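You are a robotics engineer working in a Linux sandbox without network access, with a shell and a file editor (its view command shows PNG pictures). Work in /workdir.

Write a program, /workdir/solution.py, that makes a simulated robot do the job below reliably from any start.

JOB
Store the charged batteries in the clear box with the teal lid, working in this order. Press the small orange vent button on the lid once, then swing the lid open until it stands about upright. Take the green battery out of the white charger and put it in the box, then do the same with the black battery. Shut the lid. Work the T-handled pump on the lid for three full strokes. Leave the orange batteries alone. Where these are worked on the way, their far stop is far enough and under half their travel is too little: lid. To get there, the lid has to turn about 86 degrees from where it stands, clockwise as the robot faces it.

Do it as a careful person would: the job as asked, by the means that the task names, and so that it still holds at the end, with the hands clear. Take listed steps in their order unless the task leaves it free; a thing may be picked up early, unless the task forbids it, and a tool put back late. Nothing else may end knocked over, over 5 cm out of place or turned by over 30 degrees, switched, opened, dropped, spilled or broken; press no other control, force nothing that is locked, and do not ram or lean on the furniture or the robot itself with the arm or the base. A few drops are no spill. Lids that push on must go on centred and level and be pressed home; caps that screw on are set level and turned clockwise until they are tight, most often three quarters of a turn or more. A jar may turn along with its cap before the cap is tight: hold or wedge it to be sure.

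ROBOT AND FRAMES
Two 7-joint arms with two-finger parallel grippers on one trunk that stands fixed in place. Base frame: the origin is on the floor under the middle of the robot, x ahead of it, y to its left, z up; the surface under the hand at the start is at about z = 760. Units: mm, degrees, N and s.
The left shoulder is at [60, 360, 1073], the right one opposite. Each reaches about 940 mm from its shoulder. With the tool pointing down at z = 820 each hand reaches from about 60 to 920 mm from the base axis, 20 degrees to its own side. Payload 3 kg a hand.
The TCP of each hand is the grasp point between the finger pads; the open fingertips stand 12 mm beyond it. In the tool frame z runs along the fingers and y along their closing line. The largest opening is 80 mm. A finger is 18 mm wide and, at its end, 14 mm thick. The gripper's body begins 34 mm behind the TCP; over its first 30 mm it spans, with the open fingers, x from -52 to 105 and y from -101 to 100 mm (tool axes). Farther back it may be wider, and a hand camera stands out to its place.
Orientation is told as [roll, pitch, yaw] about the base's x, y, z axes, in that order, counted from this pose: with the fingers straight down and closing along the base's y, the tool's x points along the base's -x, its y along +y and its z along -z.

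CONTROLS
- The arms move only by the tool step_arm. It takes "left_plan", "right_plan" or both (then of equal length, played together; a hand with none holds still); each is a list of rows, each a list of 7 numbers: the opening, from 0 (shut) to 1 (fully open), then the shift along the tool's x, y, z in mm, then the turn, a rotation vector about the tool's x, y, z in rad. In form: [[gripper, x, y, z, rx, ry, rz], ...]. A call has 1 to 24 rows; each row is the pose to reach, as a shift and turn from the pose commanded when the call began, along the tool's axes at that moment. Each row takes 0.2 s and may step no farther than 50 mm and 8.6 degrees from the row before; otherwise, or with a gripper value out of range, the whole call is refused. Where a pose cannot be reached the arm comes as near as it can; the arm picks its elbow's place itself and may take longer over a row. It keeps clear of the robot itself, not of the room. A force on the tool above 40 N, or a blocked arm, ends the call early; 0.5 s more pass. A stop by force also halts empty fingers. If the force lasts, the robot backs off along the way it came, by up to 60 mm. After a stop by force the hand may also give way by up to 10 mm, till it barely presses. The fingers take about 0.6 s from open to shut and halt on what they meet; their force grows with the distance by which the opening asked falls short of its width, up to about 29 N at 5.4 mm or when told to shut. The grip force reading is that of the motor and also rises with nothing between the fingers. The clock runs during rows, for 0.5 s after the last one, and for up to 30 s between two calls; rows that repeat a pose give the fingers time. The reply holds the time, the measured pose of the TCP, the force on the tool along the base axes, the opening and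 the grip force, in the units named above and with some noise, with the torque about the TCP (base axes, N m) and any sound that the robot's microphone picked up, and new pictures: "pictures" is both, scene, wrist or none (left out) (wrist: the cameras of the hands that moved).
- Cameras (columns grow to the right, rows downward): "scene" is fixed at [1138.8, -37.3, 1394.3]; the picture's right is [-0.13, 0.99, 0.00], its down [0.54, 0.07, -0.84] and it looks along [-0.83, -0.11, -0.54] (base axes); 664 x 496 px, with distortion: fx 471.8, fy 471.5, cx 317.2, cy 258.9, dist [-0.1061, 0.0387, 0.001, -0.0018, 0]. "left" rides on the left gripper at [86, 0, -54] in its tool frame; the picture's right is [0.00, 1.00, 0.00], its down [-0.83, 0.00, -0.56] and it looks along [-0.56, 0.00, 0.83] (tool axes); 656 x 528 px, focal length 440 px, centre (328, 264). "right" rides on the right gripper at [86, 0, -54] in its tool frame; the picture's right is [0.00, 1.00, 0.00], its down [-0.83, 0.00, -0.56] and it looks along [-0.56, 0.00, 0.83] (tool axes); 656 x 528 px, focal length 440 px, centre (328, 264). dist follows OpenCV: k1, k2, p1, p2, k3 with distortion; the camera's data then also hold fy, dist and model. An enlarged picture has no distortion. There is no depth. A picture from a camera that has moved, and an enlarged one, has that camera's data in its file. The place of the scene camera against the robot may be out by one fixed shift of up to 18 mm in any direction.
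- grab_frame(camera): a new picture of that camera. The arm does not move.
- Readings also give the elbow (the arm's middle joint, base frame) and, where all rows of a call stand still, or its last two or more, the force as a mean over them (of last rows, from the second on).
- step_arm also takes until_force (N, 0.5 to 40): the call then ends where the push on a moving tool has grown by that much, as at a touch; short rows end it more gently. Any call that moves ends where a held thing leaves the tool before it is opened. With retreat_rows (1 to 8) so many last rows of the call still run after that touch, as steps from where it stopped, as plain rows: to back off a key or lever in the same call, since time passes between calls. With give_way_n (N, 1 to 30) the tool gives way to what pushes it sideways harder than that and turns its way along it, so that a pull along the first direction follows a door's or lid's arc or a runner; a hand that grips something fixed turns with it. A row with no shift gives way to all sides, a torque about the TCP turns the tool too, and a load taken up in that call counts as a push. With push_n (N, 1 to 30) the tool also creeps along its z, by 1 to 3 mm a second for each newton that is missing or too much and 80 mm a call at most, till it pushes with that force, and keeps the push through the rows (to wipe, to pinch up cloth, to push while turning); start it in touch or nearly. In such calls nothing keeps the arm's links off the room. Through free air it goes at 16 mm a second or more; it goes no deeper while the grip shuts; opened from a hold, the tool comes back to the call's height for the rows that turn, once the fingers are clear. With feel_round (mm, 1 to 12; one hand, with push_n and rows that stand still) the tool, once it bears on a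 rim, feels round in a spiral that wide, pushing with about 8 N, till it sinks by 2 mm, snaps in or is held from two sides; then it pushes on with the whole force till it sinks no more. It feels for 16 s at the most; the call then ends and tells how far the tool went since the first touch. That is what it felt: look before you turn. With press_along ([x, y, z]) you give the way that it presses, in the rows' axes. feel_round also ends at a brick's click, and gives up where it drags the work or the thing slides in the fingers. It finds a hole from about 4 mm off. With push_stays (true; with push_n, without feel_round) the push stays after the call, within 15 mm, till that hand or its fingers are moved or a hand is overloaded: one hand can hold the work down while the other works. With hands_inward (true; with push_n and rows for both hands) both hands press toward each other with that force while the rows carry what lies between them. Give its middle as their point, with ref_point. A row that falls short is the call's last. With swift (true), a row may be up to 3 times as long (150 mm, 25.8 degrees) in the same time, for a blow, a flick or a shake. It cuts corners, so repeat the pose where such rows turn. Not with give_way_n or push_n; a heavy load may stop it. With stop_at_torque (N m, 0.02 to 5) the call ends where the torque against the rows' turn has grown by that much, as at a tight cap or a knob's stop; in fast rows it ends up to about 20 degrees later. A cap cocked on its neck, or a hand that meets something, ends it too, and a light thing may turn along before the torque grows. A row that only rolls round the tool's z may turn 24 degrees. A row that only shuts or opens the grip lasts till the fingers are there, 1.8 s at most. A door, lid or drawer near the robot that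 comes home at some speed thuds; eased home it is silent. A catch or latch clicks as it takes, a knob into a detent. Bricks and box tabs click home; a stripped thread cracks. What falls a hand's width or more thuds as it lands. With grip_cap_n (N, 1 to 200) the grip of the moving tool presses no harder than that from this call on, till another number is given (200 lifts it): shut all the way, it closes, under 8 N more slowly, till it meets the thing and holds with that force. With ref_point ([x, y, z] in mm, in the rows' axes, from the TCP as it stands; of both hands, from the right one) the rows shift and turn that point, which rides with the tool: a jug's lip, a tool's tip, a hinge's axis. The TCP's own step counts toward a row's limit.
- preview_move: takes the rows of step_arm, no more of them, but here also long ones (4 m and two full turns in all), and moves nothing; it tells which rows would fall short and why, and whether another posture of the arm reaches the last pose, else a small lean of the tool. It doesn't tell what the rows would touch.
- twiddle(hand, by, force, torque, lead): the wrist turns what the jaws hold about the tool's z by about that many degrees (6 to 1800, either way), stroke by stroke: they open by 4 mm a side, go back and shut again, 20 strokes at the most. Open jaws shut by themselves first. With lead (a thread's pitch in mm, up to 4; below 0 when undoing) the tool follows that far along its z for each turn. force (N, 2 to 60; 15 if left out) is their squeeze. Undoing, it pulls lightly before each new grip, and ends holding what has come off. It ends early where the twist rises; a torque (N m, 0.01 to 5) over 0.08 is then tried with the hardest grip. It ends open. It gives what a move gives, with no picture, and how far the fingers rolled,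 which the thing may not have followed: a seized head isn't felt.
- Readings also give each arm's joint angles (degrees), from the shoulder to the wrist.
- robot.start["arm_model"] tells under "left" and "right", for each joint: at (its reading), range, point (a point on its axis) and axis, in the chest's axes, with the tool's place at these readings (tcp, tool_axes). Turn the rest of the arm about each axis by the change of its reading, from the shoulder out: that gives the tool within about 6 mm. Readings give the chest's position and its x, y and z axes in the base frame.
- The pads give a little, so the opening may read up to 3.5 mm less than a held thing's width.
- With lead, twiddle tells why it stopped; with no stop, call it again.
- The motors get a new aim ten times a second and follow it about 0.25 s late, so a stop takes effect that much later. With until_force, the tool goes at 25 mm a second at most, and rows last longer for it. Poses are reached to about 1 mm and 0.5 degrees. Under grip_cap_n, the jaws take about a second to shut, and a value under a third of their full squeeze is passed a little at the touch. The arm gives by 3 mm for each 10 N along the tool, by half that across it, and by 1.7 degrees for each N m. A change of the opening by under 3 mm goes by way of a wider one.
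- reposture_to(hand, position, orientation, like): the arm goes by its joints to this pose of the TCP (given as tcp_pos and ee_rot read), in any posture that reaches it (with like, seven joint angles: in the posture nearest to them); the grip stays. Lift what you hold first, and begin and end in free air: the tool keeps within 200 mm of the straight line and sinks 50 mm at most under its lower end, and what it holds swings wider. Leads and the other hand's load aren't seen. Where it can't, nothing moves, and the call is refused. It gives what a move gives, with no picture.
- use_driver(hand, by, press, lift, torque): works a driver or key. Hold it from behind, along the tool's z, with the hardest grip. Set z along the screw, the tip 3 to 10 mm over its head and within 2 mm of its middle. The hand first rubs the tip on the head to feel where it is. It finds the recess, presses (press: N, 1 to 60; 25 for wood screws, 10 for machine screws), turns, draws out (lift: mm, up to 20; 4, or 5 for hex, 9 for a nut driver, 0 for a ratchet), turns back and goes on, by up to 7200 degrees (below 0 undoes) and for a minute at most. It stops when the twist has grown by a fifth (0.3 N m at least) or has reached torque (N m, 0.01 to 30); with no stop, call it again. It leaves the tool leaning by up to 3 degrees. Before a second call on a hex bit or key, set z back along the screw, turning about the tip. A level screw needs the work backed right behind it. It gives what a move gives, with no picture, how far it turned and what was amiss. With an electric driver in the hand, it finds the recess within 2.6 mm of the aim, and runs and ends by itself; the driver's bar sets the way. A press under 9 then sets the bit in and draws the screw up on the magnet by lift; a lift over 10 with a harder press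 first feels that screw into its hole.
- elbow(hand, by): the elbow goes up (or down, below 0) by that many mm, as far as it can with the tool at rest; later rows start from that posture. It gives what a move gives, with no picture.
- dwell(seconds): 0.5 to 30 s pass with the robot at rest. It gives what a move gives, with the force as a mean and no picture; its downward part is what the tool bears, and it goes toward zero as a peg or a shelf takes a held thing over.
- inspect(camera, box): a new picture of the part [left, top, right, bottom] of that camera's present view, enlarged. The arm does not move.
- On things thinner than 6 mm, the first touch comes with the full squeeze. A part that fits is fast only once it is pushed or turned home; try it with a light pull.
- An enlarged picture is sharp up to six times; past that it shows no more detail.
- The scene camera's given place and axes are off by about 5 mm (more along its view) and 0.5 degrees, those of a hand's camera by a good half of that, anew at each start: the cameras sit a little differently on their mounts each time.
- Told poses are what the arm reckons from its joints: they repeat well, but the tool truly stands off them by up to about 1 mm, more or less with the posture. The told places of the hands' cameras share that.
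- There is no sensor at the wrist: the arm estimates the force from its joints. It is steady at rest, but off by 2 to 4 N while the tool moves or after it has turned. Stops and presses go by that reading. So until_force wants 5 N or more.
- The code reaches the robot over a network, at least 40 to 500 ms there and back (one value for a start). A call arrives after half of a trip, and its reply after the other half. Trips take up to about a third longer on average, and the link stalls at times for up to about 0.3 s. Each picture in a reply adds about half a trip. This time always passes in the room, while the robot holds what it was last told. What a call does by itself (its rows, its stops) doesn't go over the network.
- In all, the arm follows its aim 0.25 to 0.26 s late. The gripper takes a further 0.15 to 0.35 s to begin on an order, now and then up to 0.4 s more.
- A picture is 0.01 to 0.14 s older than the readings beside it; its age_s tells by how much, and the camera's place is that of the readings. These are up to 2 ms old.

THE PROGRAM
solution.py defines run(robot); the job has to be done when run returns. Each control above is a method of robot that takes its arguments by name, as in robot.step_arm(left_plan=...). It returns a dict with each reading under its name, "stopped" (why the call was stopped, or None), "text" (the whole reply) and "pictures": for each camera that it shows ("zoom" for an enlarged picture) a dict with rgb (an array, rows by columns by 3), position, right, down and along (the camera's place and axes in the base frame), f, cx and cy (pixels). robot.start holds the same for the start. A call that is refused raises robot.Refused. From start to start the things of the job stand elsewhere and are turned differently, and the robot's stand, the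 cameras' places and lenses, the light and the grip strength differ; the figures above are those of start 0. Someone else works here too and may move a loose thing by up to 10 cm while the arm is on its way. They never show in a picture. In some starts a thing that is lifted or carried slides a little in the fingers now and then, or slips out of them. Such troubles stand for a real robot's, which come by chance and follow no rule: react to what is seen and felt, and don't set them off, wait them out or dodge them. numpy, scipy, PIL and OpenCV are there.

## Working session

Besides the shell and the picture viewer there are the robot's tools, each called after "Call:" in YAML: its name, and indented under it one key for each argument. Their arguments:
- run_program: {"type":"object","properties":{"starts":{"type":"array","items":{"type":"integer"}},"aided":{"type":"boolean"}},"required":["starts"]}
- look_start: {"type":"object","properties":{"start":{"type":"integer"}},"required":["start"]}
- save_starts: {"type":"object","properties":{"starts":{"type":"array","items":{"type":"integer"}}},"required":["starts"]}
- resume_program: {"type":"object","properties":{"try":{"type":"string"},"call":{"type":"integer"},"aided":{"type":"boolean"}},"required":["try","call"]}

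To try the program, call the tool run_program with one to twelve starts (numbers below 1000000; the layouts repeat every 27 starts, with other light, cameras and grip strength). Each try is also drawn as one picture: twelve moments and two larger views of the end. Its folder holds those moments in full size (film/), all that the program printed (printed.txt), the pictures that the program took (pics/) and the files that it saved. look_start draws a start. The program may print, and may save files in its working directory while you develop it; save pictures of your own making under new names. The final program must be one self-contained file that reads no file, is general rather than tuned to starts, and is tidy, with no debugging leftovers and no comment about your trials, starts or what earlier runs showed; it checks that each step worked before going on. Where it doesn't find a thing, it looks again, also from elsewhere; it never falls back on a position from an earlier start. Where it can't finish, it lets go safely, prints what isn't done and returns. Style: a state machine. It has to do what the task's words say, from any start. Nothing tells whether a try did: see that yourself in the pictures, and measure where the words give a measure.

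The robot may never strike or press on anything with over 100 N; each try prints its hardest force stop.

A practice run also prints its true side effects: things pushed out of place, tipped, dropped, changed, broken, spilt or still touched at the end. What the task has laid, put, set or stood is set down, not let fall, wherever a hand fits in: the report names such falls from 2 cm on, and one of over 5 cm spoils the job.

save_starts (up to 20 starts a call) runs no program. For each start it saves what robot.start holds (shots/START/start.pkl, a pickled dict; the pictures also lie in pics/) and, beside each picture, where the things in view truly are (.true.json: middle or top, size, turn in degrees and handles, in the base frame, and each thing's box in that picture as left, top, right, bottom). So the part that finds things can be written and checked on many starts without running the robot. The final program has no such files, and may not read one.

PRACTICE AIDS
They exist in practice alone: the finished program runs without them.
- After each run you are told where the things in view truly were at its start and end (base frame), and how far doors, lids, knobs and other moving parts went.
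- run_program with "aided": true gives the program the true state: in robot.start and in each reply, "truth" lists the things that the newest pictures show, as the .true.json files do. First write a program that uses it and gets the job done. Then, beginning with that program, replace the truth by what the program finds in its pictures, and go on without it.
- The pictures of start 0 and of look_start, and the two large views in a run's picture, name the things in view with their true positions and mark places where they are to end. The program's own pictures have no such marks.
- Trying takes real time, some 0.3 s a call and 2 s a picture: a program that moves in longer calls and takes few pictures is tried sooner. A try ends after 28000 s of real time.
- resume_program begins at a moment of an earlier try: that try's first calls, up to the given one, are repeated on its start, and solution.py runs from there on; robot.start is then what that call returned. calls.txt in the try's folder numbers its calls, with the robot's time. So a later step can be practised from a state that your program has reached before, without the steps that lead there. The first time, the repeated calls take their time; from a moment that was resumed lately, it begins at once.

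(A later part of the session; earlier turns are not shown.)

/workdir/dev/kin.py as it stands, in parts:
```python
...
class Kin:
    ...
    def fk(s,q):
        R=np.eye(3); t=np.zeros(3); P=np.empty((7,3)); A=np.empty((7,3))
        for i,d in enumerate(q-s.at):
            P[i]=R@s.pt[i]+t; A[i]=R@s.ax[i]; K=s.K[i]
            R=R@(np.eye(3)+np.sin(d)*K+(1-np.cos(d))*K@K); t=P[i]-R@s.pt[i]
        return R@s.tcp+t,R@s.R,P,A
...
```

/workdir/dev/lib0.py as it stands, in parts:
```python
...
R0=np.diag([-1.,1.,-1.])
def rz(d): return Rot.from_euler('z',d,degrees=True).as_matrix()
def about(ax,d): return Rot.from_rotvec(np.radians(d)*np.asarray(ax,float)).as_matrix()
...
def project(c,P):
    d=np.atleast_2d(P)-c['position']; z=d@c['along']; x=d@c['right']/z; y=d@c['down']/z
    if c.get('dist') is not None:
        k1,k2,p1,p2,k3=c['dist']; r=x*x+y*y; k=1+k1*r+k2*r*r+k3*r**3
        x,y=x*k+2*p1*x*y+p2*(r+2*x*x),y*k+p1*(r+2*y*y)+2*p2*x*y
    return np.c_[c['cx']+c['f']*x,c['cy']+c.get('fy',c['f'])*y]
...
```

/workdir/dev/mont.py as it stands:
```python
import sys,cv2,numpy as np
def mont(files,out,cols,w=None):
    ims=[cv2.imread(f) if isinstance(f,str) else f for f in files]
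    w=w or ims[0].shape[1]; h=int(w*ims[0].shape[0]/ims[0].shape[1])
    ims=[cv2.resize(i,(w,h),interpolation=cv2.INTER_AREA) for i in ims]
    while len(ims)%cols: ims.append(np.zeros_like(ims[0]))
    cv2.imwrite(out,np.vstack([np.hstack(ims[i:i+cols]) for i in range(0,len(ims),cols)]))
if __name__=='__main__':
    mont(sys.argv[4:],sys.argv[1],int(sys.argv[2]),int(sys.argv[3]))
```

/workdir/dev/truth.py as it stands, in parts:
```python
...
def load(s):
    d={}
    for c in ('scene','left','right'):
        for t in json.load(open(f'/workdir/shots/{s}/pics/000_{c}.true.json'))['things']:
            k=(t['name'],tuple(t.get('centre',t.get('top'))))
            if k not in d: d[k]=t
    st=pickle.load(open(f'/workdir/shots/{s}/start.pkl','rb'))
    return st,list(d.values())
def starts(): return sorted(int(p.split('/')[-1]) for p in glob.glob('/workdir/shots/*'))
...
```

```bash
cd /workdir; cat > dev/ov.py <<'E'
from kin import *
import truth
def hand_spheres(side):
    S=[]
    for y in np.linspace(-82,82,9):
        S+=[(0,y,-55,20),(0,y*.95,-76,26)]
    S+=[(0,y,-96,30) for y in(-70,-35,0,35,70)]
    S+=[(-38,y,z,17) for y in(-8,8) for z in(-68,-88)]
    S+=[(88,0,-57,21),(65,0,-72,12),(45,0,-85,12)]
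    S+=[(0,0,-130,47),(0,-side*-60,-122,30),(0,0,-175,48),(0,0,-207,50),(0,0,-245,46)]
    return np.array(S,float)
def spheres(k,q):
    p,R,P,A=k.fk(q); H=hand_spheres(k.side)
    W=P[4]; n=-k.side*A[5]; a=-k.side*A[4]
    F=np.array([(0,0,56),(0,40,52),(0,82,50),(-50,92,36),(-90,88,35),(-130,80,35),(-175,50,45),(-220,10,56),(-270,0,58),(-330,0,60)],float)
    C=np.vstack([p+H[:,:3]@R.T,W+F[:,:1]*a+F[:,1:2]*n,(W+p-207*R[:,2])/2,P[3]+50*A[3],P[3]-50*A[3]])
    return C,np.r_[H[:,3],F[:,2],50,62,62]
if __name__=='__main__':
    ims=[]
    items=[]
    for s in(3,9,16,7): st,_=truth.load(s); items.append((st,st,st['pictures']['scene']))
    L=pickle.load(open('/workdir/runs/002_start0/log.pkl','rb'))
    r=[r for t,r in L if t=='front'][0]; items.append((L[0][1],r,r['pictures']['scene']))
    items.append((L[0][1],L[-2][1],L[-1][1]['pictures']['zoom']))
    for st,r,c in items:
        im=c['rgb'][:,:,::-1].copy()
        for h in('left','right'):
            C,rad=spheres(Kin(st,h),np.radians(r[h+'_joint angles'])); m=np.zeros(im.shape[:2],np.uint8)
            for x,rr in zip(C,rad):
                d=x-c['position']; d/=np.linalg.norm(d)
                if d@c['along']<.6: continue
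                e1=np.cross(d,[0,0,1]); e1/=np.linalg.norm(e1); e2=np.cross(d,e1); t=np.linspace(0,6.28,20)[:,None]
                cv2.fillPoly(m,[project(c,x+rr*(np.cos(t)*e1+np.sin(t)*e2)).astype(np.int32)],1)
            cv2.drawContours(im,cv2.findContours(m,cv2.RETR_LIST,1)[0],-1,(0,0,255) if h=='left' else (255,0,0),1)
        ims.append(im)
    from mont import mont
    mont(ims,'/tmp/a.jpg',3)
    F=[]
    for s in range(12):
        st,_=truth.load(s)
        for h in('left','right'):
            im=st['pictures'][h]['rgb'][:,:,::-1]; c=st['pictures'][h]
            F.append(np.hstack([im[360:528,50:210],im[360:528,450:610]]))
            if s<5: print(s,h,im.shape,c['f'],c['cx'],c['cy'],c.get('dist'),(c['position']-st[h+'_tcp_pos']).round(1),c['along'])
    mont(F,'/tmp/b.jpg',6)
E
cd dev; python3 ov.py
```

```text
0 left (528, 656, 3) 439.7 328.0 264.0 None [-86.3  -1.4  55.1] [ 5.611e-01 -5.000e-04 -8.277e-01]
0 right (528, 656, 3) 439.7 328.0 264.0 None [-86.   -1.3  53.8] [ 5.619e-01 -2.000e-04 -8.272e-01]
1 left (528, 656, 3) 439.7 328.0 264.0 None [-85.4   0.6  54.8] [ 0.5627 -0.0018 -0.8267]
1 right (528, 656, 3) 439.7 328.0 264.0 None [-85.7   0.9  54.4] [ 0.5617 -0.0011 -0.8274]
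2 left (528, 656, 3) 439.7 328.0 264.0 None [-86.8   0.9  55.3] [ 5.625e-01  4.000e-04 -8.268e-01]
2 right (528, 656, 3) 439.7 328.0 264.0 None [-87.3   0.3  53.9] [ 0.563   0.     -0.8264]
3 left (528, 656, 3) 439.7 328.0 264.0 None [-87.2   1.   55.3] [ 5.628e-01  4.000e-04 -8.266e-01]
3 right (528, 656, 3) 439.7 328.0 264.0 None [-87.4   0.6  53.8] [ 0.563  -0.     -0.8265]
4 left (528, 656, 3) 439.7 328.0 264.0 None [-85.5  -0.6  54.8] [ 5.627e-01 -5.000e-04 -8.267e-01]
4 right (528, 656, 3) 439.7 328.0 264.0 None [-85.4  -0.7  53.9] [ 0.5627  0.0013 -0.8267]
```

View /tmp/a.jpg

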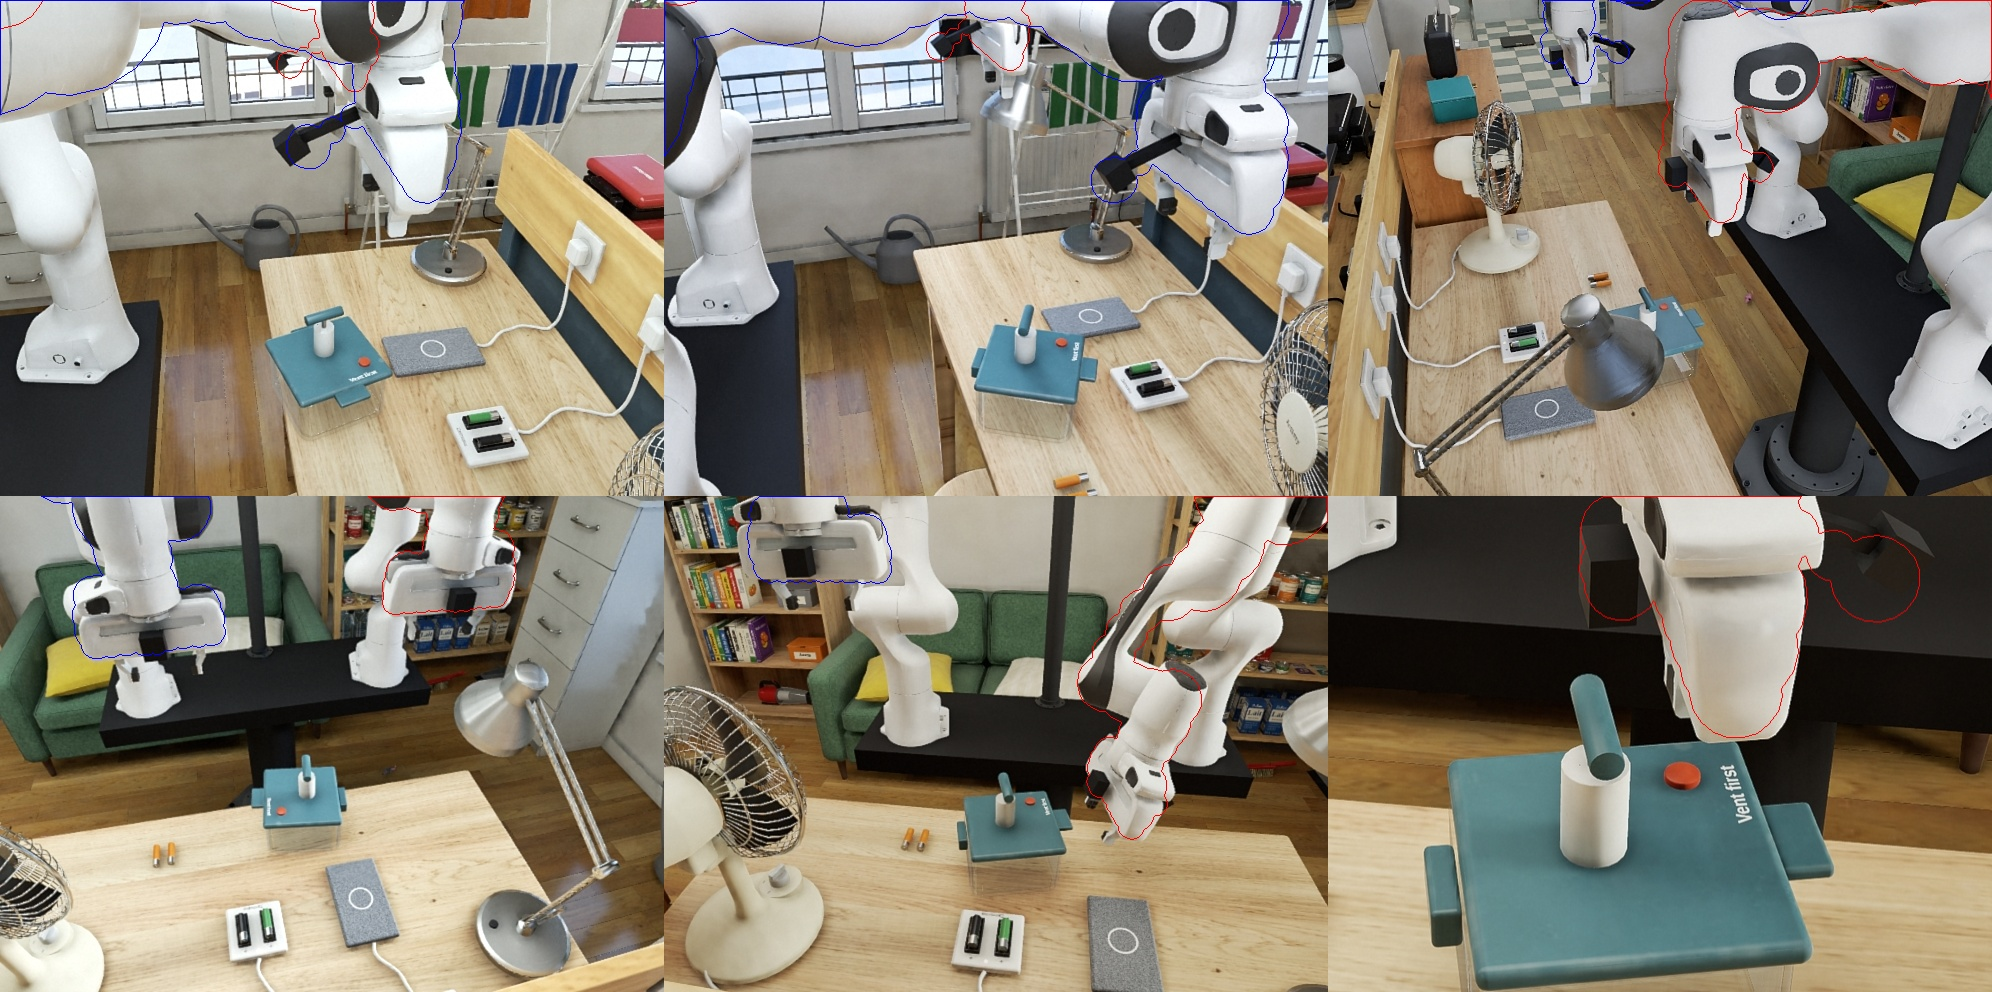

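View /tmp/b.jpg

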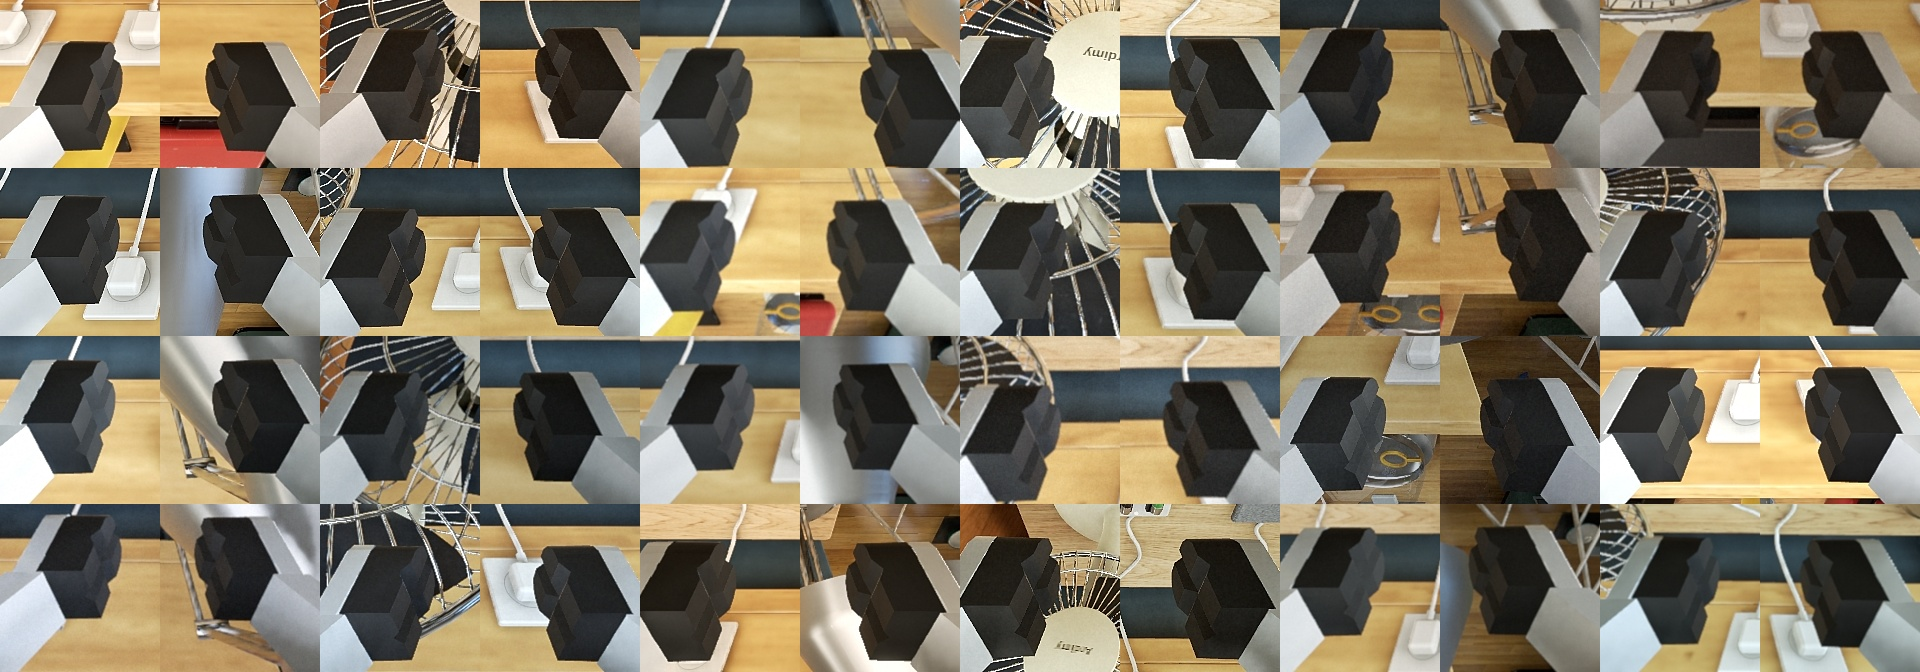

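```bash
cd /workdir; grep -o "heard[^']*" runs/00[35]*/printed.txt; cat > dev/vis0.py <<'E'
import numpy as np, cv2
from scipy.spatial.transform import Rotation
class View:
    def __init__(self, picture):
        self.rgb = np.asarray(picture["rgb"], np.float32)
        self.place = np.array(picture["position"], float)
        self.axes = np.array([picture[k] for k in ("right", "down", "along")], float)
        self.focal = np.array([picture["f"], picture.get("fy") or picture["f"]])
        self.centre = np.array([picture["cx"], picture["cy"]]) - 0.5
        dist = picture.get("dist")
        self.dist = np.zeros(5) if dist is None else np.array(dist, float)
    def project(self, points):
        local = (points - self.place) @ self.axes.T
        x, y = (local[:, :2] / np.maximum(local[:, 2:], 5.0)).T
        if self.dist.any():
            k1, k2, p1, p2, k3 = self.dist
            r = x * x + y * y
            k = 1 + r * (k1 + r * (k2 + r * k3))
            x, y = (x * k + 2 * p1 * x * y + p2 * (r + 2 * x * x), y * k + p1 * (r + 2 * y * y) + 2 * p2 * x * y)
        return np.stack([x, y], 1) * self.focal + self.centre
def sample(image, px):
    px = px.astype(np.float32)
    return cv2.remap(image, np.atleast_2d(px[..., 0]), np.atleast_2d(px[..., 1]), cv2.INTER_LINEAR, borderMode=cv2.BORDER_REPLICATE)
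def outline(view, solids, covers, spacing=3.0):
    shapes = [view.project(s) for s in solids + covers]
    rings = [cv2.convexHull(s.astype(np.float32), returnPoints=False)[:, 0] for s in shapes]
    planes = []
    for s, ring in zip(shapes, rings):
        step = np.roll(s[ring], -1, 0) - s[ring]
        length = np.linalg.norm(step, axis=1) + 1e-9
        normal = step[:, ::-1] * [1, -1] / length[:, None]
        planes.append((normal, (normal * s[ring]).sum(1), length))
    found, first = [], 0
    size = np.array(view.rgb.shape[1::-1])
    for n, solid in enumerate(solids):
        ring, (normal, _, length) = rings[n], planes[n]
        run = np.r_[0, np.cumsum(length)]
        at = np.arange(0, run[-1], max(spacing, run[-1] / 1500))
        side = np.searchsorted(run, at, "right") - 1
        share = ((at - run[side]) / length[side])[:, None]
        a, b = ring[side], ring[(side + 1) % len(ring)]
        px = shapes[n][a] * (1 - share) + shapes[n][b] * share
        keep = ((px > 4) & (px < size - 5)).all(1)
        for m, (out, limit, _) in enumerate(planes):
            if m != n:
                keep &= (px @ out.T - limit).max(1) > 2.0
        found.append((a[keep] + first, b[keep] + first, share[keep], normal[side][keep]))
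        first += len(solid)
    return [np.concatenate(part) for part in zip(*found)]
def fit_outline(view, field, shape, guess, spread, reaches=(10, 6, 3, 3), dbg=None):
    guess, spread = np.array(guess, float), np.array(spread, float)
    values = guess.copy()
    for reach in reaches:
        a, b, share, normal = outline(view, *shape(values))
        if len(a) < 20: return guess, 0.0
        def rim(v):
            px = view.project(np.vstack(shape(v)[0]))
            return px[a] * (1 - share) + px[b] * share
        px = rim(values)
        steps = np.arange(-reach - 1, reach + 1.01, 0.5)
        profile = sample(field, px[:, None] + steps[:, None] * normal[:, None])
        drop = profile[:, :-4] - profile[:, 4:]
        best = drop.argmax(1); strength = drop.max(1)
        near = np.abs(np.arange(drop.shape[1]) - best[:, None]) <= 3
        mass = np.clip(drop - 0.5 * strength[:, None], 0, None) * near + 1e-9
        offset = mass @ steps[2:-2] / mass.sum(1)
        trust = np.clip(strength / 0.25 - 0.2, 0, 1)
        slope = np.stack([((rim(values + d) - px) * normal).sum(1) / 0.05 for d in np.eye(len(values)) * 0.05], 1)
        change = np.zeros(len(values))
        for scale in (reach, reach / 2, reach / 4, reach / 5):
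            weight = trust / (1 + ((offset - slope @ change) / scale) ** 2) ** 2 / 10
            change = np.linalg.solve(slope.T * weight @ slope + np.diag(spread ** -2.0), slope.T @ (weight * offset) + (guess - values) / spread ** 2)
        values += change
    res = offset - slope @ change
    if dbg is not None: dbg.update(px=px, res=res, trust=trust, normal=normal, H=slope.T * weight @ slope, g=slope.T@(weight*res))
    return values, float(np.mean((np.abs(res) < 1.5) & (trust > 0.3)))
def draw(view,solids,covers=(),im=None,s=1):
    if im is None: im=cv2.resize(view.rgb[:,:,::-1].astype(np.uint8),None,fx=s,fy=s,interpolation=cv2.INTER_CUBIC)
    for L,c in((solids,(0,0,255)),(covers,(255,0,0))):
        for x in L: cv2.polylines(im,[cv2.convexHull(np.round(((view.project(x)+.5)*s-.5)*8).astype(np.int32))],True,c,1,cv2.LINE_AA,3)
    return im
E
cat > dev/fing.py <<'E'
from vis0 import *
import truth,pickle
from mont import mont
from lib0 import R0,Rot
def pad(a=9,yo=10,zb=-12,zt=12,r=9,yo2=10):
    t=np.radians(np.linspace(0,90,5))
    prof=[(s*(a-r+r*np.cos(k)),zt-r+r*np.sin(k)) for s in(1,-1) for k in t]+[(a,zb),(-a,zb)]
    return np.array([(x,y,z) for x,z in prof for y in(0,yo+(yo2-yo)*(z-zb)/(zt-zb))])
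def pads(w,*p):
    P=pad(*p)+[0,w/2,0]; return [P,P*[1,-1,1]]
def toolview(c):
    v=View(c); v.place=np.array([86,0,-54.4]); s,k=.5625,.8268; v.axes=np.array([[0,1,0],[-k,0,-s],[-s,0,k]]); return v
def dark(v):
    g=cv2.GaussianBlur(v.rgb.max(2),(0,0),.7); return np.clip((150-g)/110,0,1)
def init(v,f,S):
    a,b,sh,n=outline(v,S,[]); px=v.project(np.vstack(S)); px=px[a]*(1-sh)+px[b]*sh
    D=np.array([(x,y) for x in range(-30,31,2) for y in range(-30,31,2)])
    sc=(sample(f,px-4*n+D[:,None])-sample(f,px+4*n+D[:,None])).mean(1)
    d=D[sc.argmax()]; return d@v.axes[:2]*90/440
if __name__=='__main__':
    L=pickle.load(open('/workdir/runs/002_start0/log.pkl','rb'))
    for t,r in L:
        if 'left' in r['pictures']:
            R=Rot.from_euler('xyz',r['left_ee_rot'],degrees=True).as_matrix()@R0; c=r['pictures']['left']
            print(t,r['left_ee_rot'],(R.T@(c['position']-r['left_tcp_pos'])).round(1),(c['position']-r['left_tcp_pos']-R@[86,0,-54.4]).round(1),(R.T@c['along']).round(4))
    V=[toolview(truth.load(s)[0]['pictures'][h]) for s in truth.starts() for h in('left','right')]
    p=np.array([9,10,-12,12,9,10.])
    for it in range(4):
        out=[]
        for v in V:
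            f=dark(v); d=init(v,f,pads(80,*p))
            sh=lambda x:([s+x[:3]+np.cross(v.axes[2]*np.radians(x[3]),s) for s in pads(80,*x[4:])],[])
            x,q=fit_outline(v,f,sh,np.r_[d,0,p],[5,5,5,.5]+[1 if it<3 else .001]*6,(10,6,4,3)); out.append(np.r_[x,q])
        out=np.array(out); m=np.median(out,0); print(out.mean(0).round(2),out.std(0).round(2)); p=m[4:10]
    ims=[]
    for v,x in list(zip(V,out))[:6]:
        im=draw(v,[s+x[:3]+np.cross(v.axes[2]*np.radians(x[3]),s) for s in pads(80,*x[4:10])],s=2); ims.append(np.hstack([im[720:,100:420],im[720:,900:1220]]))
    mont(ims,'/tmp/a.jpg',3); print(out[:,-1].round(2))
E
cd dev; python3 fing.py
```

```text
runs/003_start0/printed.txt:heard: click
runs/005_start0/printed.txt:heard: thud
runs/005_start0/printed.txt:heard: thud
start [0.0, 0.0, 0.0] [ 86.3  -1.4 -55.1] [-0.3 -1.4  0.7] [-5.611e-01 -5.000e-04  8.277e-01]
top [0.1, 24.8, 0.2] [ 86.8  -1.2 -55.3] [-0.3 -1.2  1.1] [-5.616e-01 -5.000e-04  8.275e-01]
chg_far [0.1, 9.9, 0.2] [ 85.9  -1.  -55. ] [ 0.2 -1.   0.6] [-5.606e-01 -2.000e-04  8.280e-01]
chg_near [0.2, 0.1, -79.9] [ 84.9  -0.  -55.3] [ 0.2 -1.1  0.9] [-0.5624 -0.0011  0.8268]
top2 [0.0, 14.7, -75.6] [ 85.6  -0.2 -55.5] [-0.  -0.7  1. ] [-0.562  -0.001   0.8272]
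overtab [0.1, 0.1, -75.5] [ 85.2  -0.2 -55.1] [ 0.  -0.8  0.7] [-0.5628 -0.0018  0.8266]
front [0.0, -20.0, -75.9] [ 84.9  -0.7 -55.1] [-0.5 -0.9  1. ] [-5.623e-01 -3.000e-04  8.270e-01]
overvent [0.2, -0.1, -75.7] [ 85.3  -0.4 -55.2] [-0.3 -0.8  0.8] [-0.5634 -0.0011  0.8263]
[  0.12  -0.18   2.17   0.02   8.47   9.48 -12.03  12.1    8.91   9.76
   0.48] [2.26 1.66 1.93 0.15 0.29 0.28 0.12 0.16 0.09 0.15 0.07]
[  0.54  -0.33   2.19   0.02   8.47   9.3  -12.02  12.16   8.85   9.68
   0.49] [2.38 1.65 1.63 0.15 0.32 0.32 0.08 0.11 0.07 0.16 0.07]
[  0.43  -0.26   2.18  -0.     8.53   9.25 -11.98  12.18   8.8    9.63
   0.5 ] [2.4  1.62 1.61 0.14 0.29 0.32 0.2  0.23 0.12 0.17 0.07]
[ 3.30e-01 -2.20e-01  2.49e+00 -1.00e-02  8.51e+00  9.34e+00 -1.20e+01
  1.22e+01  8.79e+00  9.67e+00  4.80e-01] [2.24 1.56 1.65 0.16 0.   0.   0.   0.   0.   0.   0.06]
[0.56 0.47 0.45 0.48 0.54 0.45 0.48 0.48 0.53 0.52 0.49 0.49 0.47 0.53
 0.49 0.47 0.55 0.55 0.21 0.52 0.47 0.44 0.46 0.4  0.34 0.5  0.43 0.47
 0.49 0.47 0.51 0.46 0.46 0.52 0.47 0.48 0.48 0.5  0.58 0.53]
```

View /tmp/a.jpg

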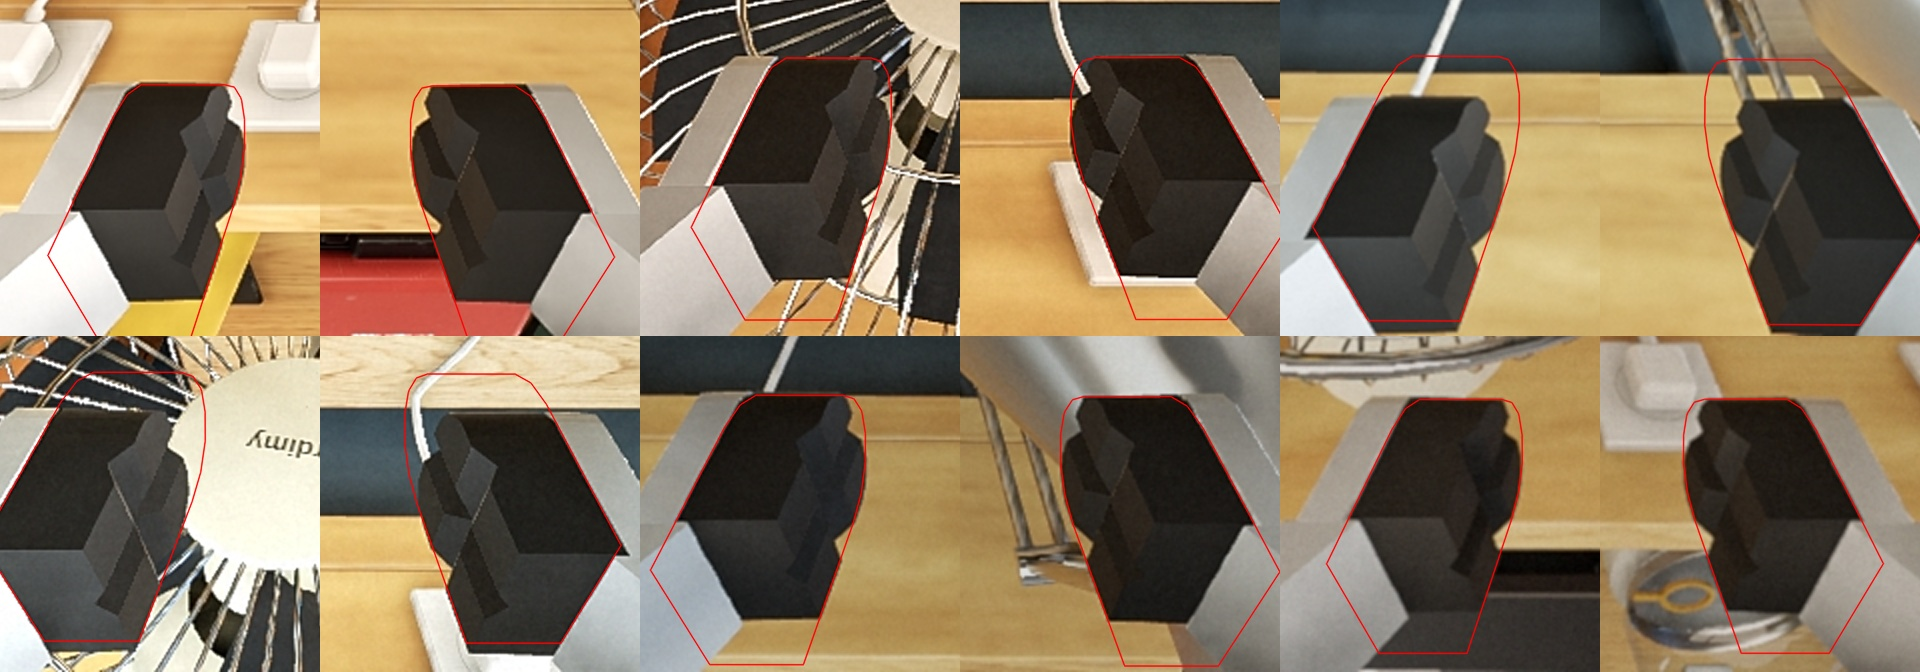

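```bash
cd /workdir/dev; grep "click" ../runs/003*/printed.txt | cut -c1-60; sed -i 's/p=np.array(\[9,10,-12,12,9,10.\])/p=np.array([8.8,9.5,-8,10,7,9.5])/; /print(t,r\[/d' fing.py; python3 fing.py
```

```text
press left t 9.6 cmd [466.2 -36.6 870.2] p [465.9, -37.0, 87
[ 1.44 -0.36  1.51  0.02  9.05  8.51 -7.85  9.86  6.97  9.23  0.71] [1.78 1.82 1.87 0.18 0.33 0.24 0.17 0.16 0.13 0.1  0.16]
[ 1.24 -0.34  1.56  0.02  9.23  8.35 -7.78  9.81  6.89  8.96  0.73] [1.83 1.71 1.93 0.18 0.27 0.21 0.17 0.15 0.1  0.08 0.15]
[ 1.2  -0.41  1.54  0.02  9.29  8.33 -7.72  9.79  6.84  8.79  0.74] [1.87 1.78 1.93 0.18 0.29 0.22 0.19 0.19 0.09 0.09 0.15]
[ 0.97 -0.17  1.69  0.02  9.33  8.33 -7.69  9.79  6.85  8.78  0.81] [1.98 1.57 2.72 0.18 0.   0.   0.   0.   0.   0.   0.12]
[0.89 0.83 0.89 0.29 0.89 0.79 0.88 0.78 0.86 0.78 0.9  0.84 0.87 0.85
 0.87 0.83 0.74 0.89 0.87 0.81 0.79 0.79 0.85 0.41 0.89 0.79 0.84 0.54
 0.83 0.82 0.86 0.78 0.86 0.85 0.83 0.8  0.9  0.77 0.91 0.75]
```

View /tmp/a.jpg

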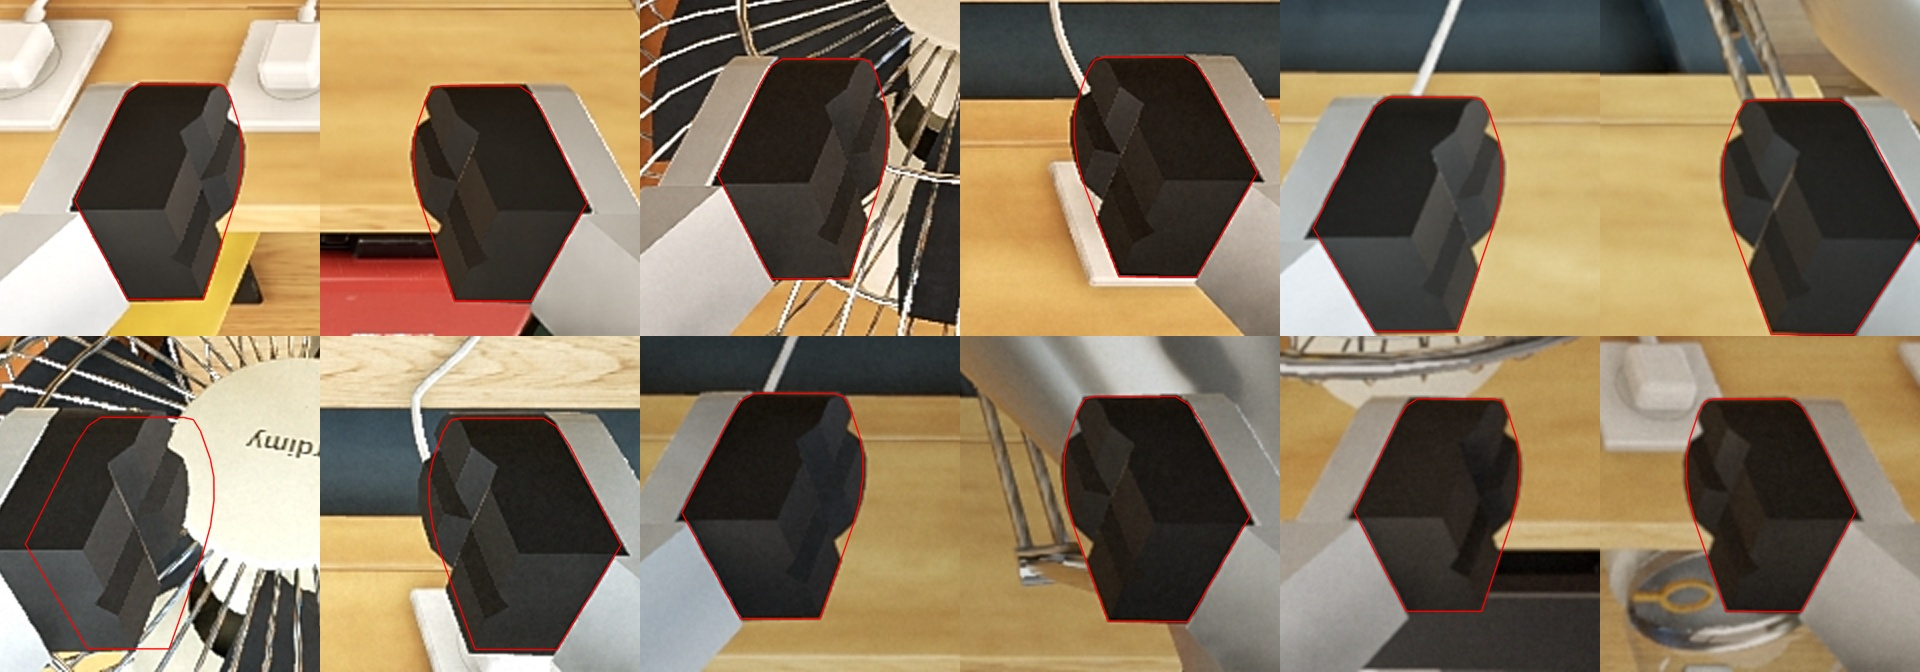

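```bash
cd /workdir/dev; cat > fing2.py <<'E'
from fing import *
def pad2(a,yo,yo2,r,yi,zb=-6,zt=12):
    t=np.radians(np.linspace(0,90,5))
    prof=[(s*(a-r+r*np.cos(k)),zt-r+r*np.sin(k)) for s in(1,-1) for k in t]+[(a,zb),(-a,zb)]
    P=np.array([(x,y+40,z) for x,z in prof for y in(yi,yo+(yo2-yo)*(z-zb)/(zt-zb))]); return [P,P*[1,-1,1]]
def init2(v,f,S):
    best=(-9,)
    for dz in(-6,-3,0,3,6):
        o=np.array([-.83,0,.56])*dz; T=[s+o for s in S]
        a,b,sh,n=outline(v,T,[]); px=v.project(np.vstack(T)); px=px[a]*(1-sh)+px[b]*sh
        D=np.array([(x,y) for x in range(-36,37,2) for y in range(-36,37,2)])
        sc=(sample(f,px-3*n+D[:,None])-sample(f,px+3*n+D[:,None])).mean(1)
        if sc.max()>best[0]: best=(sc.max(),o+D[sc.argmax()]@v.axes[:2]*95/440)
    return best[1]
V=[toolview(truth.load(s)[0]['pictures'][h]) for s in truth.starts() for h in('left','right')]
p=np.array([9,9,9,7,0.,-6,12])
for it in range(6):
    out=[]
    for v in V:
        f=dark(v); d=init2(v,f,pad2(*p))
        sh=lambda x:([s+x[:3]+np.cross(v.axes[2]*np.radians(x[3]),s) for s in pad2(*x[4:])],[])
        x,q=fit_outline(v,f,sh,np.r_[d,0,p],[5,5,5,.5]+[1 if it<5 else .001]*7,(6,4,3)); out.append(np.r_[x,q])
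    out=np.array(out); ok=out[:,-1]>.7; m=out[ok].mean(0); print(ok.sum(),m.round(2)); p=m[4:11]
print(out[ok].std(0).round(2)); print(out[::2][ok[::2]].mean(0).round(2),out[1::2][ok[1::2]].mean(0).round(2)); print(out[:,-1].round(2)); print(out[:2].round(2))
E
python3 fing2.py
```

```text
40 [ 0.29 -0.13  0.25  0.03  9.39  8.7   9.05  6.96  0.27 -5.86 11.86  0.84]
40 [ 0.28 -0.13  0.22  0.03  9.44  8.69  9.02  6.91  0.3  -5.82 11.83  0.84]
40 [ 0.27 -0.13  0.21  0.03  9.45  8.69  9.01  6.86  0.3  -5.8  11.82  0.84]
40 [ 0.27 -0.13  0.19  0.03  9.45  8.7   9.    6.82  0.3  -5.79 11.81  0.84]
40 [ 0.27 -0.13  0.18  0.03  9.45  8.69  9.    6.78  0.3  -5.77 11.8   0.84]
39 [ 0.35 -0.15  0.11  0.02  9.45  8.69  9.    6.78  0.3  -5.77 11.8   0.84]
[2.18 1.56 2.87 0.18 0.   0.   0.   0.   0.   0.   0.   0.05]
[ 0.13 -0.05  1.02  0.06  9.45  8.69  9.    6.78  0.3  -5.77 11.8   0.87] [ 0.58 -0.26 -0.84 -0.02  9.45  8.69  9.    6.78  0.3  -5.77 11.8   0.81]
[0.9  0.83 0.89 0.77 0.92 0.79 0.88 0.79 0.86 0.78 0.89 0.85 0.88 0.86
 0.87 0.83 0.77 0.89 0.87 0.8  0.79 0.79 0.85 0.68 0.87 0.78 0.84 0.88
 0.86 0.84 0.86 0.76 0.85 0.83 0.84 0.78 0.91 0.76 0.91 0.75]
[[-3.98  1.45  0.98  0.12  9.45  8.69  9.    6.78  0.3  -5.77 11.8   0.9 ]
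 [ 0.44  3.02  1.16 -0.12  9.45  8.69  9.    6.78  0.3  -5.77 11.8   0.83]]
```

```bash
cd /workdir/dev; cat > dims.py <<'E'
from fing import *
import itertools
from lib0 import rz,about
SIGNS=np.array(list(itertools.product((-1,1),repeat=3)))
OCT=np.array(list(itertools.product((0,1),repeat=3))[1:],float); OCT/=np.linalg.norm(OCT,axis=1)[:,None]
def block(lo,hi,r):
    lo,hi=np.array(lo,float),np.array(hi,float)
    return ((lo+hi)/2+SIGNS[:,None]*((hi-lo)/2-r+r*OCT)).reshape(-1,3)
def rod(a,b,r):
    a,b=np.array(a,float),np.array(b,float); d=(b-a)/np.linalg.norm(b-a); e=np.cross(d,[0,0,1] if abs(d[2])<.9 else [1,0,0]); e/=np.linalg.norm(e); t=np.linspace(0,2*np.pi,16,endpoint=False)[:,None]
    ring=r*(np.cos(t)*e+np.sin(t)*np.cross(d,e)); return np.vstack([a+ring,b+ring])
def wv(r,rr=None):
    v=toolview(r['pictures'].get('left') or r['pictures']['zoom']); r=rr or r; R=Rot.from_euler('xyz',r['left_ee_rot'],degrees=True).as_matrix()@R0
    v.axes=v.axes@about(v.axes[2],-.12).T@R.T; v.place=r['left_tcp_pos']+R@(v.place-[-3.98,1.45,.98]); w=r['left_width']/2
    F=np.array([(x,y+w,z) for x in(-11,11) for y,z in((-1,13),(15,13),(-1,-8),(30,-34),(8,-34))])
    v.fingers=[r['left_tcp_pos']+F*[1,s,1]@R.T for s in(1,-1)]
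    return v
def teal(v):
    g=cv2.GaussianBlur(v.rgb,(0,0),.7); t=((g[...,1]+g[...,2])/2-g[...,0])/(g.mean(2)+20); return np.clip((t+.25)/.6,0,1)
items=[]
for run in('002','003','005'):
    for t,r in pickle.load(open(f'/workdir/runs/{run}_start0/log.pkl','rb')):
        l=[x for x in r.get('truth',[]) if x['name']=='lid']
        if 'left' in r['pictures'] and l and r['left_width']>60 and t not in('release','front'): items.append((run+t,wv(r),l[0]))
names='u0 u1 hv z0 z1 r tu1 tv tz0 tz1 tr hu0 hu1 hv hz0 hz1 pu pz pl pr'.split()
p=np.array([10,160,75,848,860,4, 185,25,848,858,2, -6,6,25,835,860, 73,932,31,8.])
def model(x,p):
    L=about([0,-1,0],x[3]); Y=rz(x[2]); o=np.array([0,0,854]); W=lambda s:(s-o)@Y.T+[x[0],x[1],854]; T=lambda s:W((s-o)@L.T+o)
    return [T(block([p[0],-p[2],p[3]],[p[1],p[2],p[4]],p[5])),T(block([p[1]-2,-p[7],p[8]],[p[6],p[7],p[9]],p[10])),W(block([p[11],-p[13],p[14]],[p[12],p[13],p[15]],2)),T(rod([p[16],-p[18],p[17]],[p[16],p[18],p[17]],p[19]))],[T(rod([73,0,860],[73,0,912],16))]
for it in range(8):
    H=np.eye(len(p))*.3; g=np.zeros(len(p)); ims=[]
    for t,v,l in items:
        x0=[l['pivot'][0],l['pivot'][1],104.3,l['now']]; d={}
        def sh(x): a,b=model(x[:4],x[4:]); return a,b+v.fingers
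        sp=np.array([.5,.5,.2,.1])
        x,q=fit_outline(v,teal(v),sh,np.r_[x0,p],np.r_[sp,[.001]*len(p)],(8,5) if it<4 else (5,3),d)
        A=d['H']; K=A[4:,:4]@np.linalg.inv(A[:4,:4]+np.diag(sp**-2)); H+=A[4:,4:]-K@A[:4,4:]; g+=d['g'][4:]
        if it==7: print(t,(x[:4]-x0).round(2),round(q,2)); ims.append(draw(v,*sh(x)))
    p=p+np.linalg.solve(H,g)
print(dict(zip(names,p.round(1).tolist())))
mont([ims[i] for i in(1,4,5,6,7,-1)],'/tmp/a.jpg',3)
E
python3 dims.py
```

```text
Traceback (most recent call last):
  File "/workdir/dev/dims.py", line 37, in <module>
    A=d['H']; K=A[4:,:4]@np.linalg.inv(A[:4,:4]+np.diag(sp**-2)); H+=A[4:,4:]-K@A[:4,4:]; g+=d['g'][4:]
      ~^^^^^
KeyError: 'H'
```

View /tmp/a.jpg

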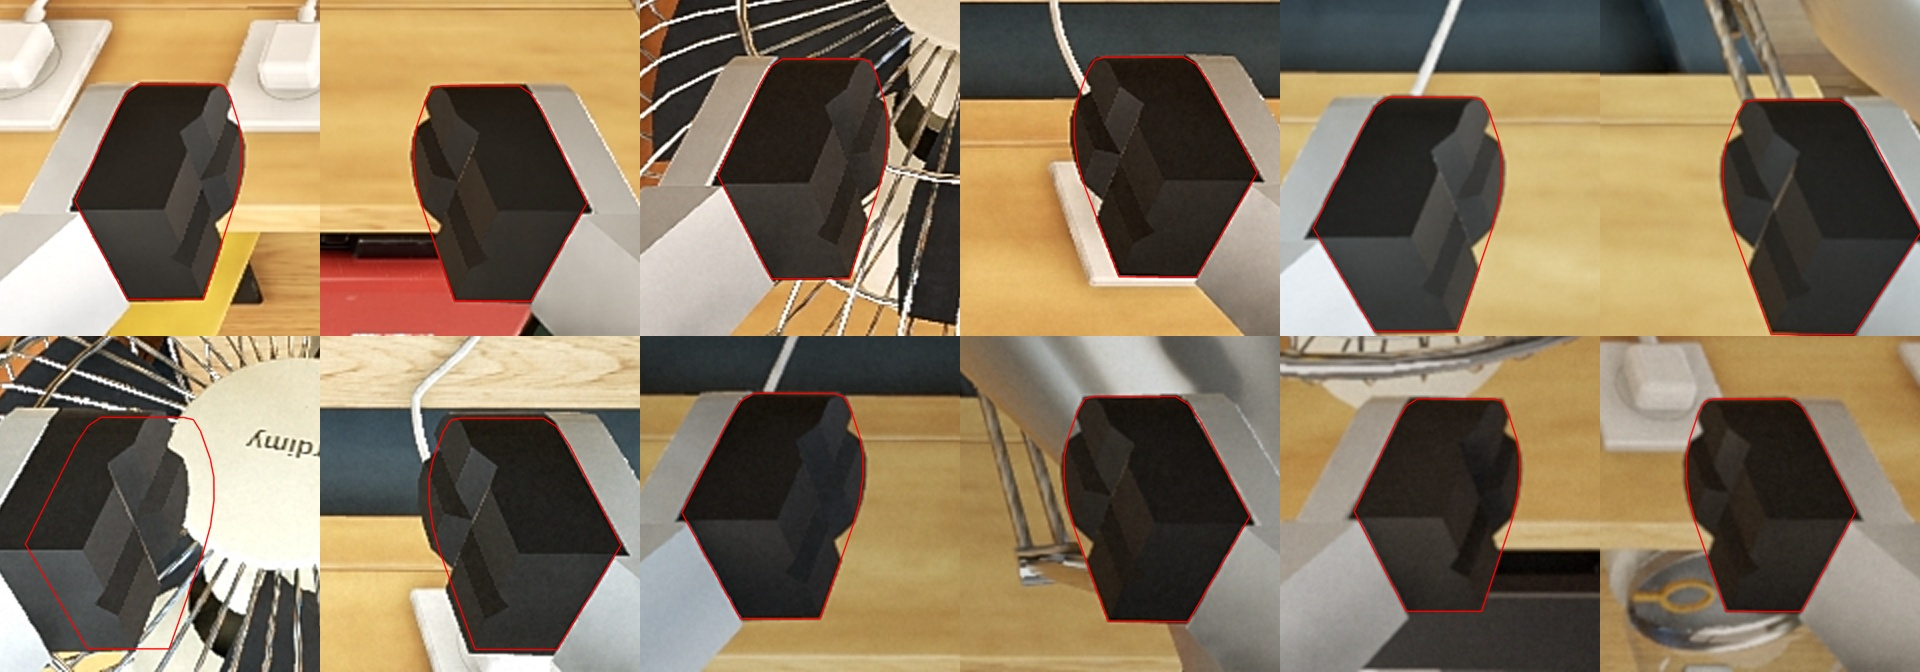

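```bash
cd /workdir/dev; sed -i "s/^        A=d\['H'\]/        if not d: continue\n        A=d['H']/" dims.py; python3 dims.py
```

```text
002start [ 0.03  0.17 -0.01 -0.  ] 0.81
002top [ 0.31  0.39 -0.08 -0.  ] 0.96
002chg_far [0.17 0.15 0.01 0.02] 1.0
002chg_near [-0.12 -0.03  0.01  0.  ] 0.64
002top2 [ 0.68 -0.02 -0.02 -0.01] 0.91
002overtab [ 0.53 -0.27 -0.08  0.04] 0.73
003start [ 0.03  0.17 -0.01 -0.  ] 0.81
003 [ 0.25 -0.02 -0.1   0.01] 0.22
003 [ 0.11  0.53  0.03 -0.04] 0.94
005 [ 0.14  0.19  0.04 -0.01] 0.87
005 [0.66 0.37 0.09 0.02] 1.0
{'u0': 9.5, 'u1': 160.3, 'hv': 24.3, 'z0': 847.8, 'z1': 859.9, 'r': 4.7, 'tu1': 184.2, 'tv': 24.5, 'tz0': 848.4, 'tz1': 857.7, 'tr': 2.1, 'hu0': -4.1, 'hu1': 5.2, 'hz0': 835.1, 'hz1': 859.0, 'pu': 72.8, 'pz': 931.9, 'pl': 29.6, 'pr': 8.2}
```

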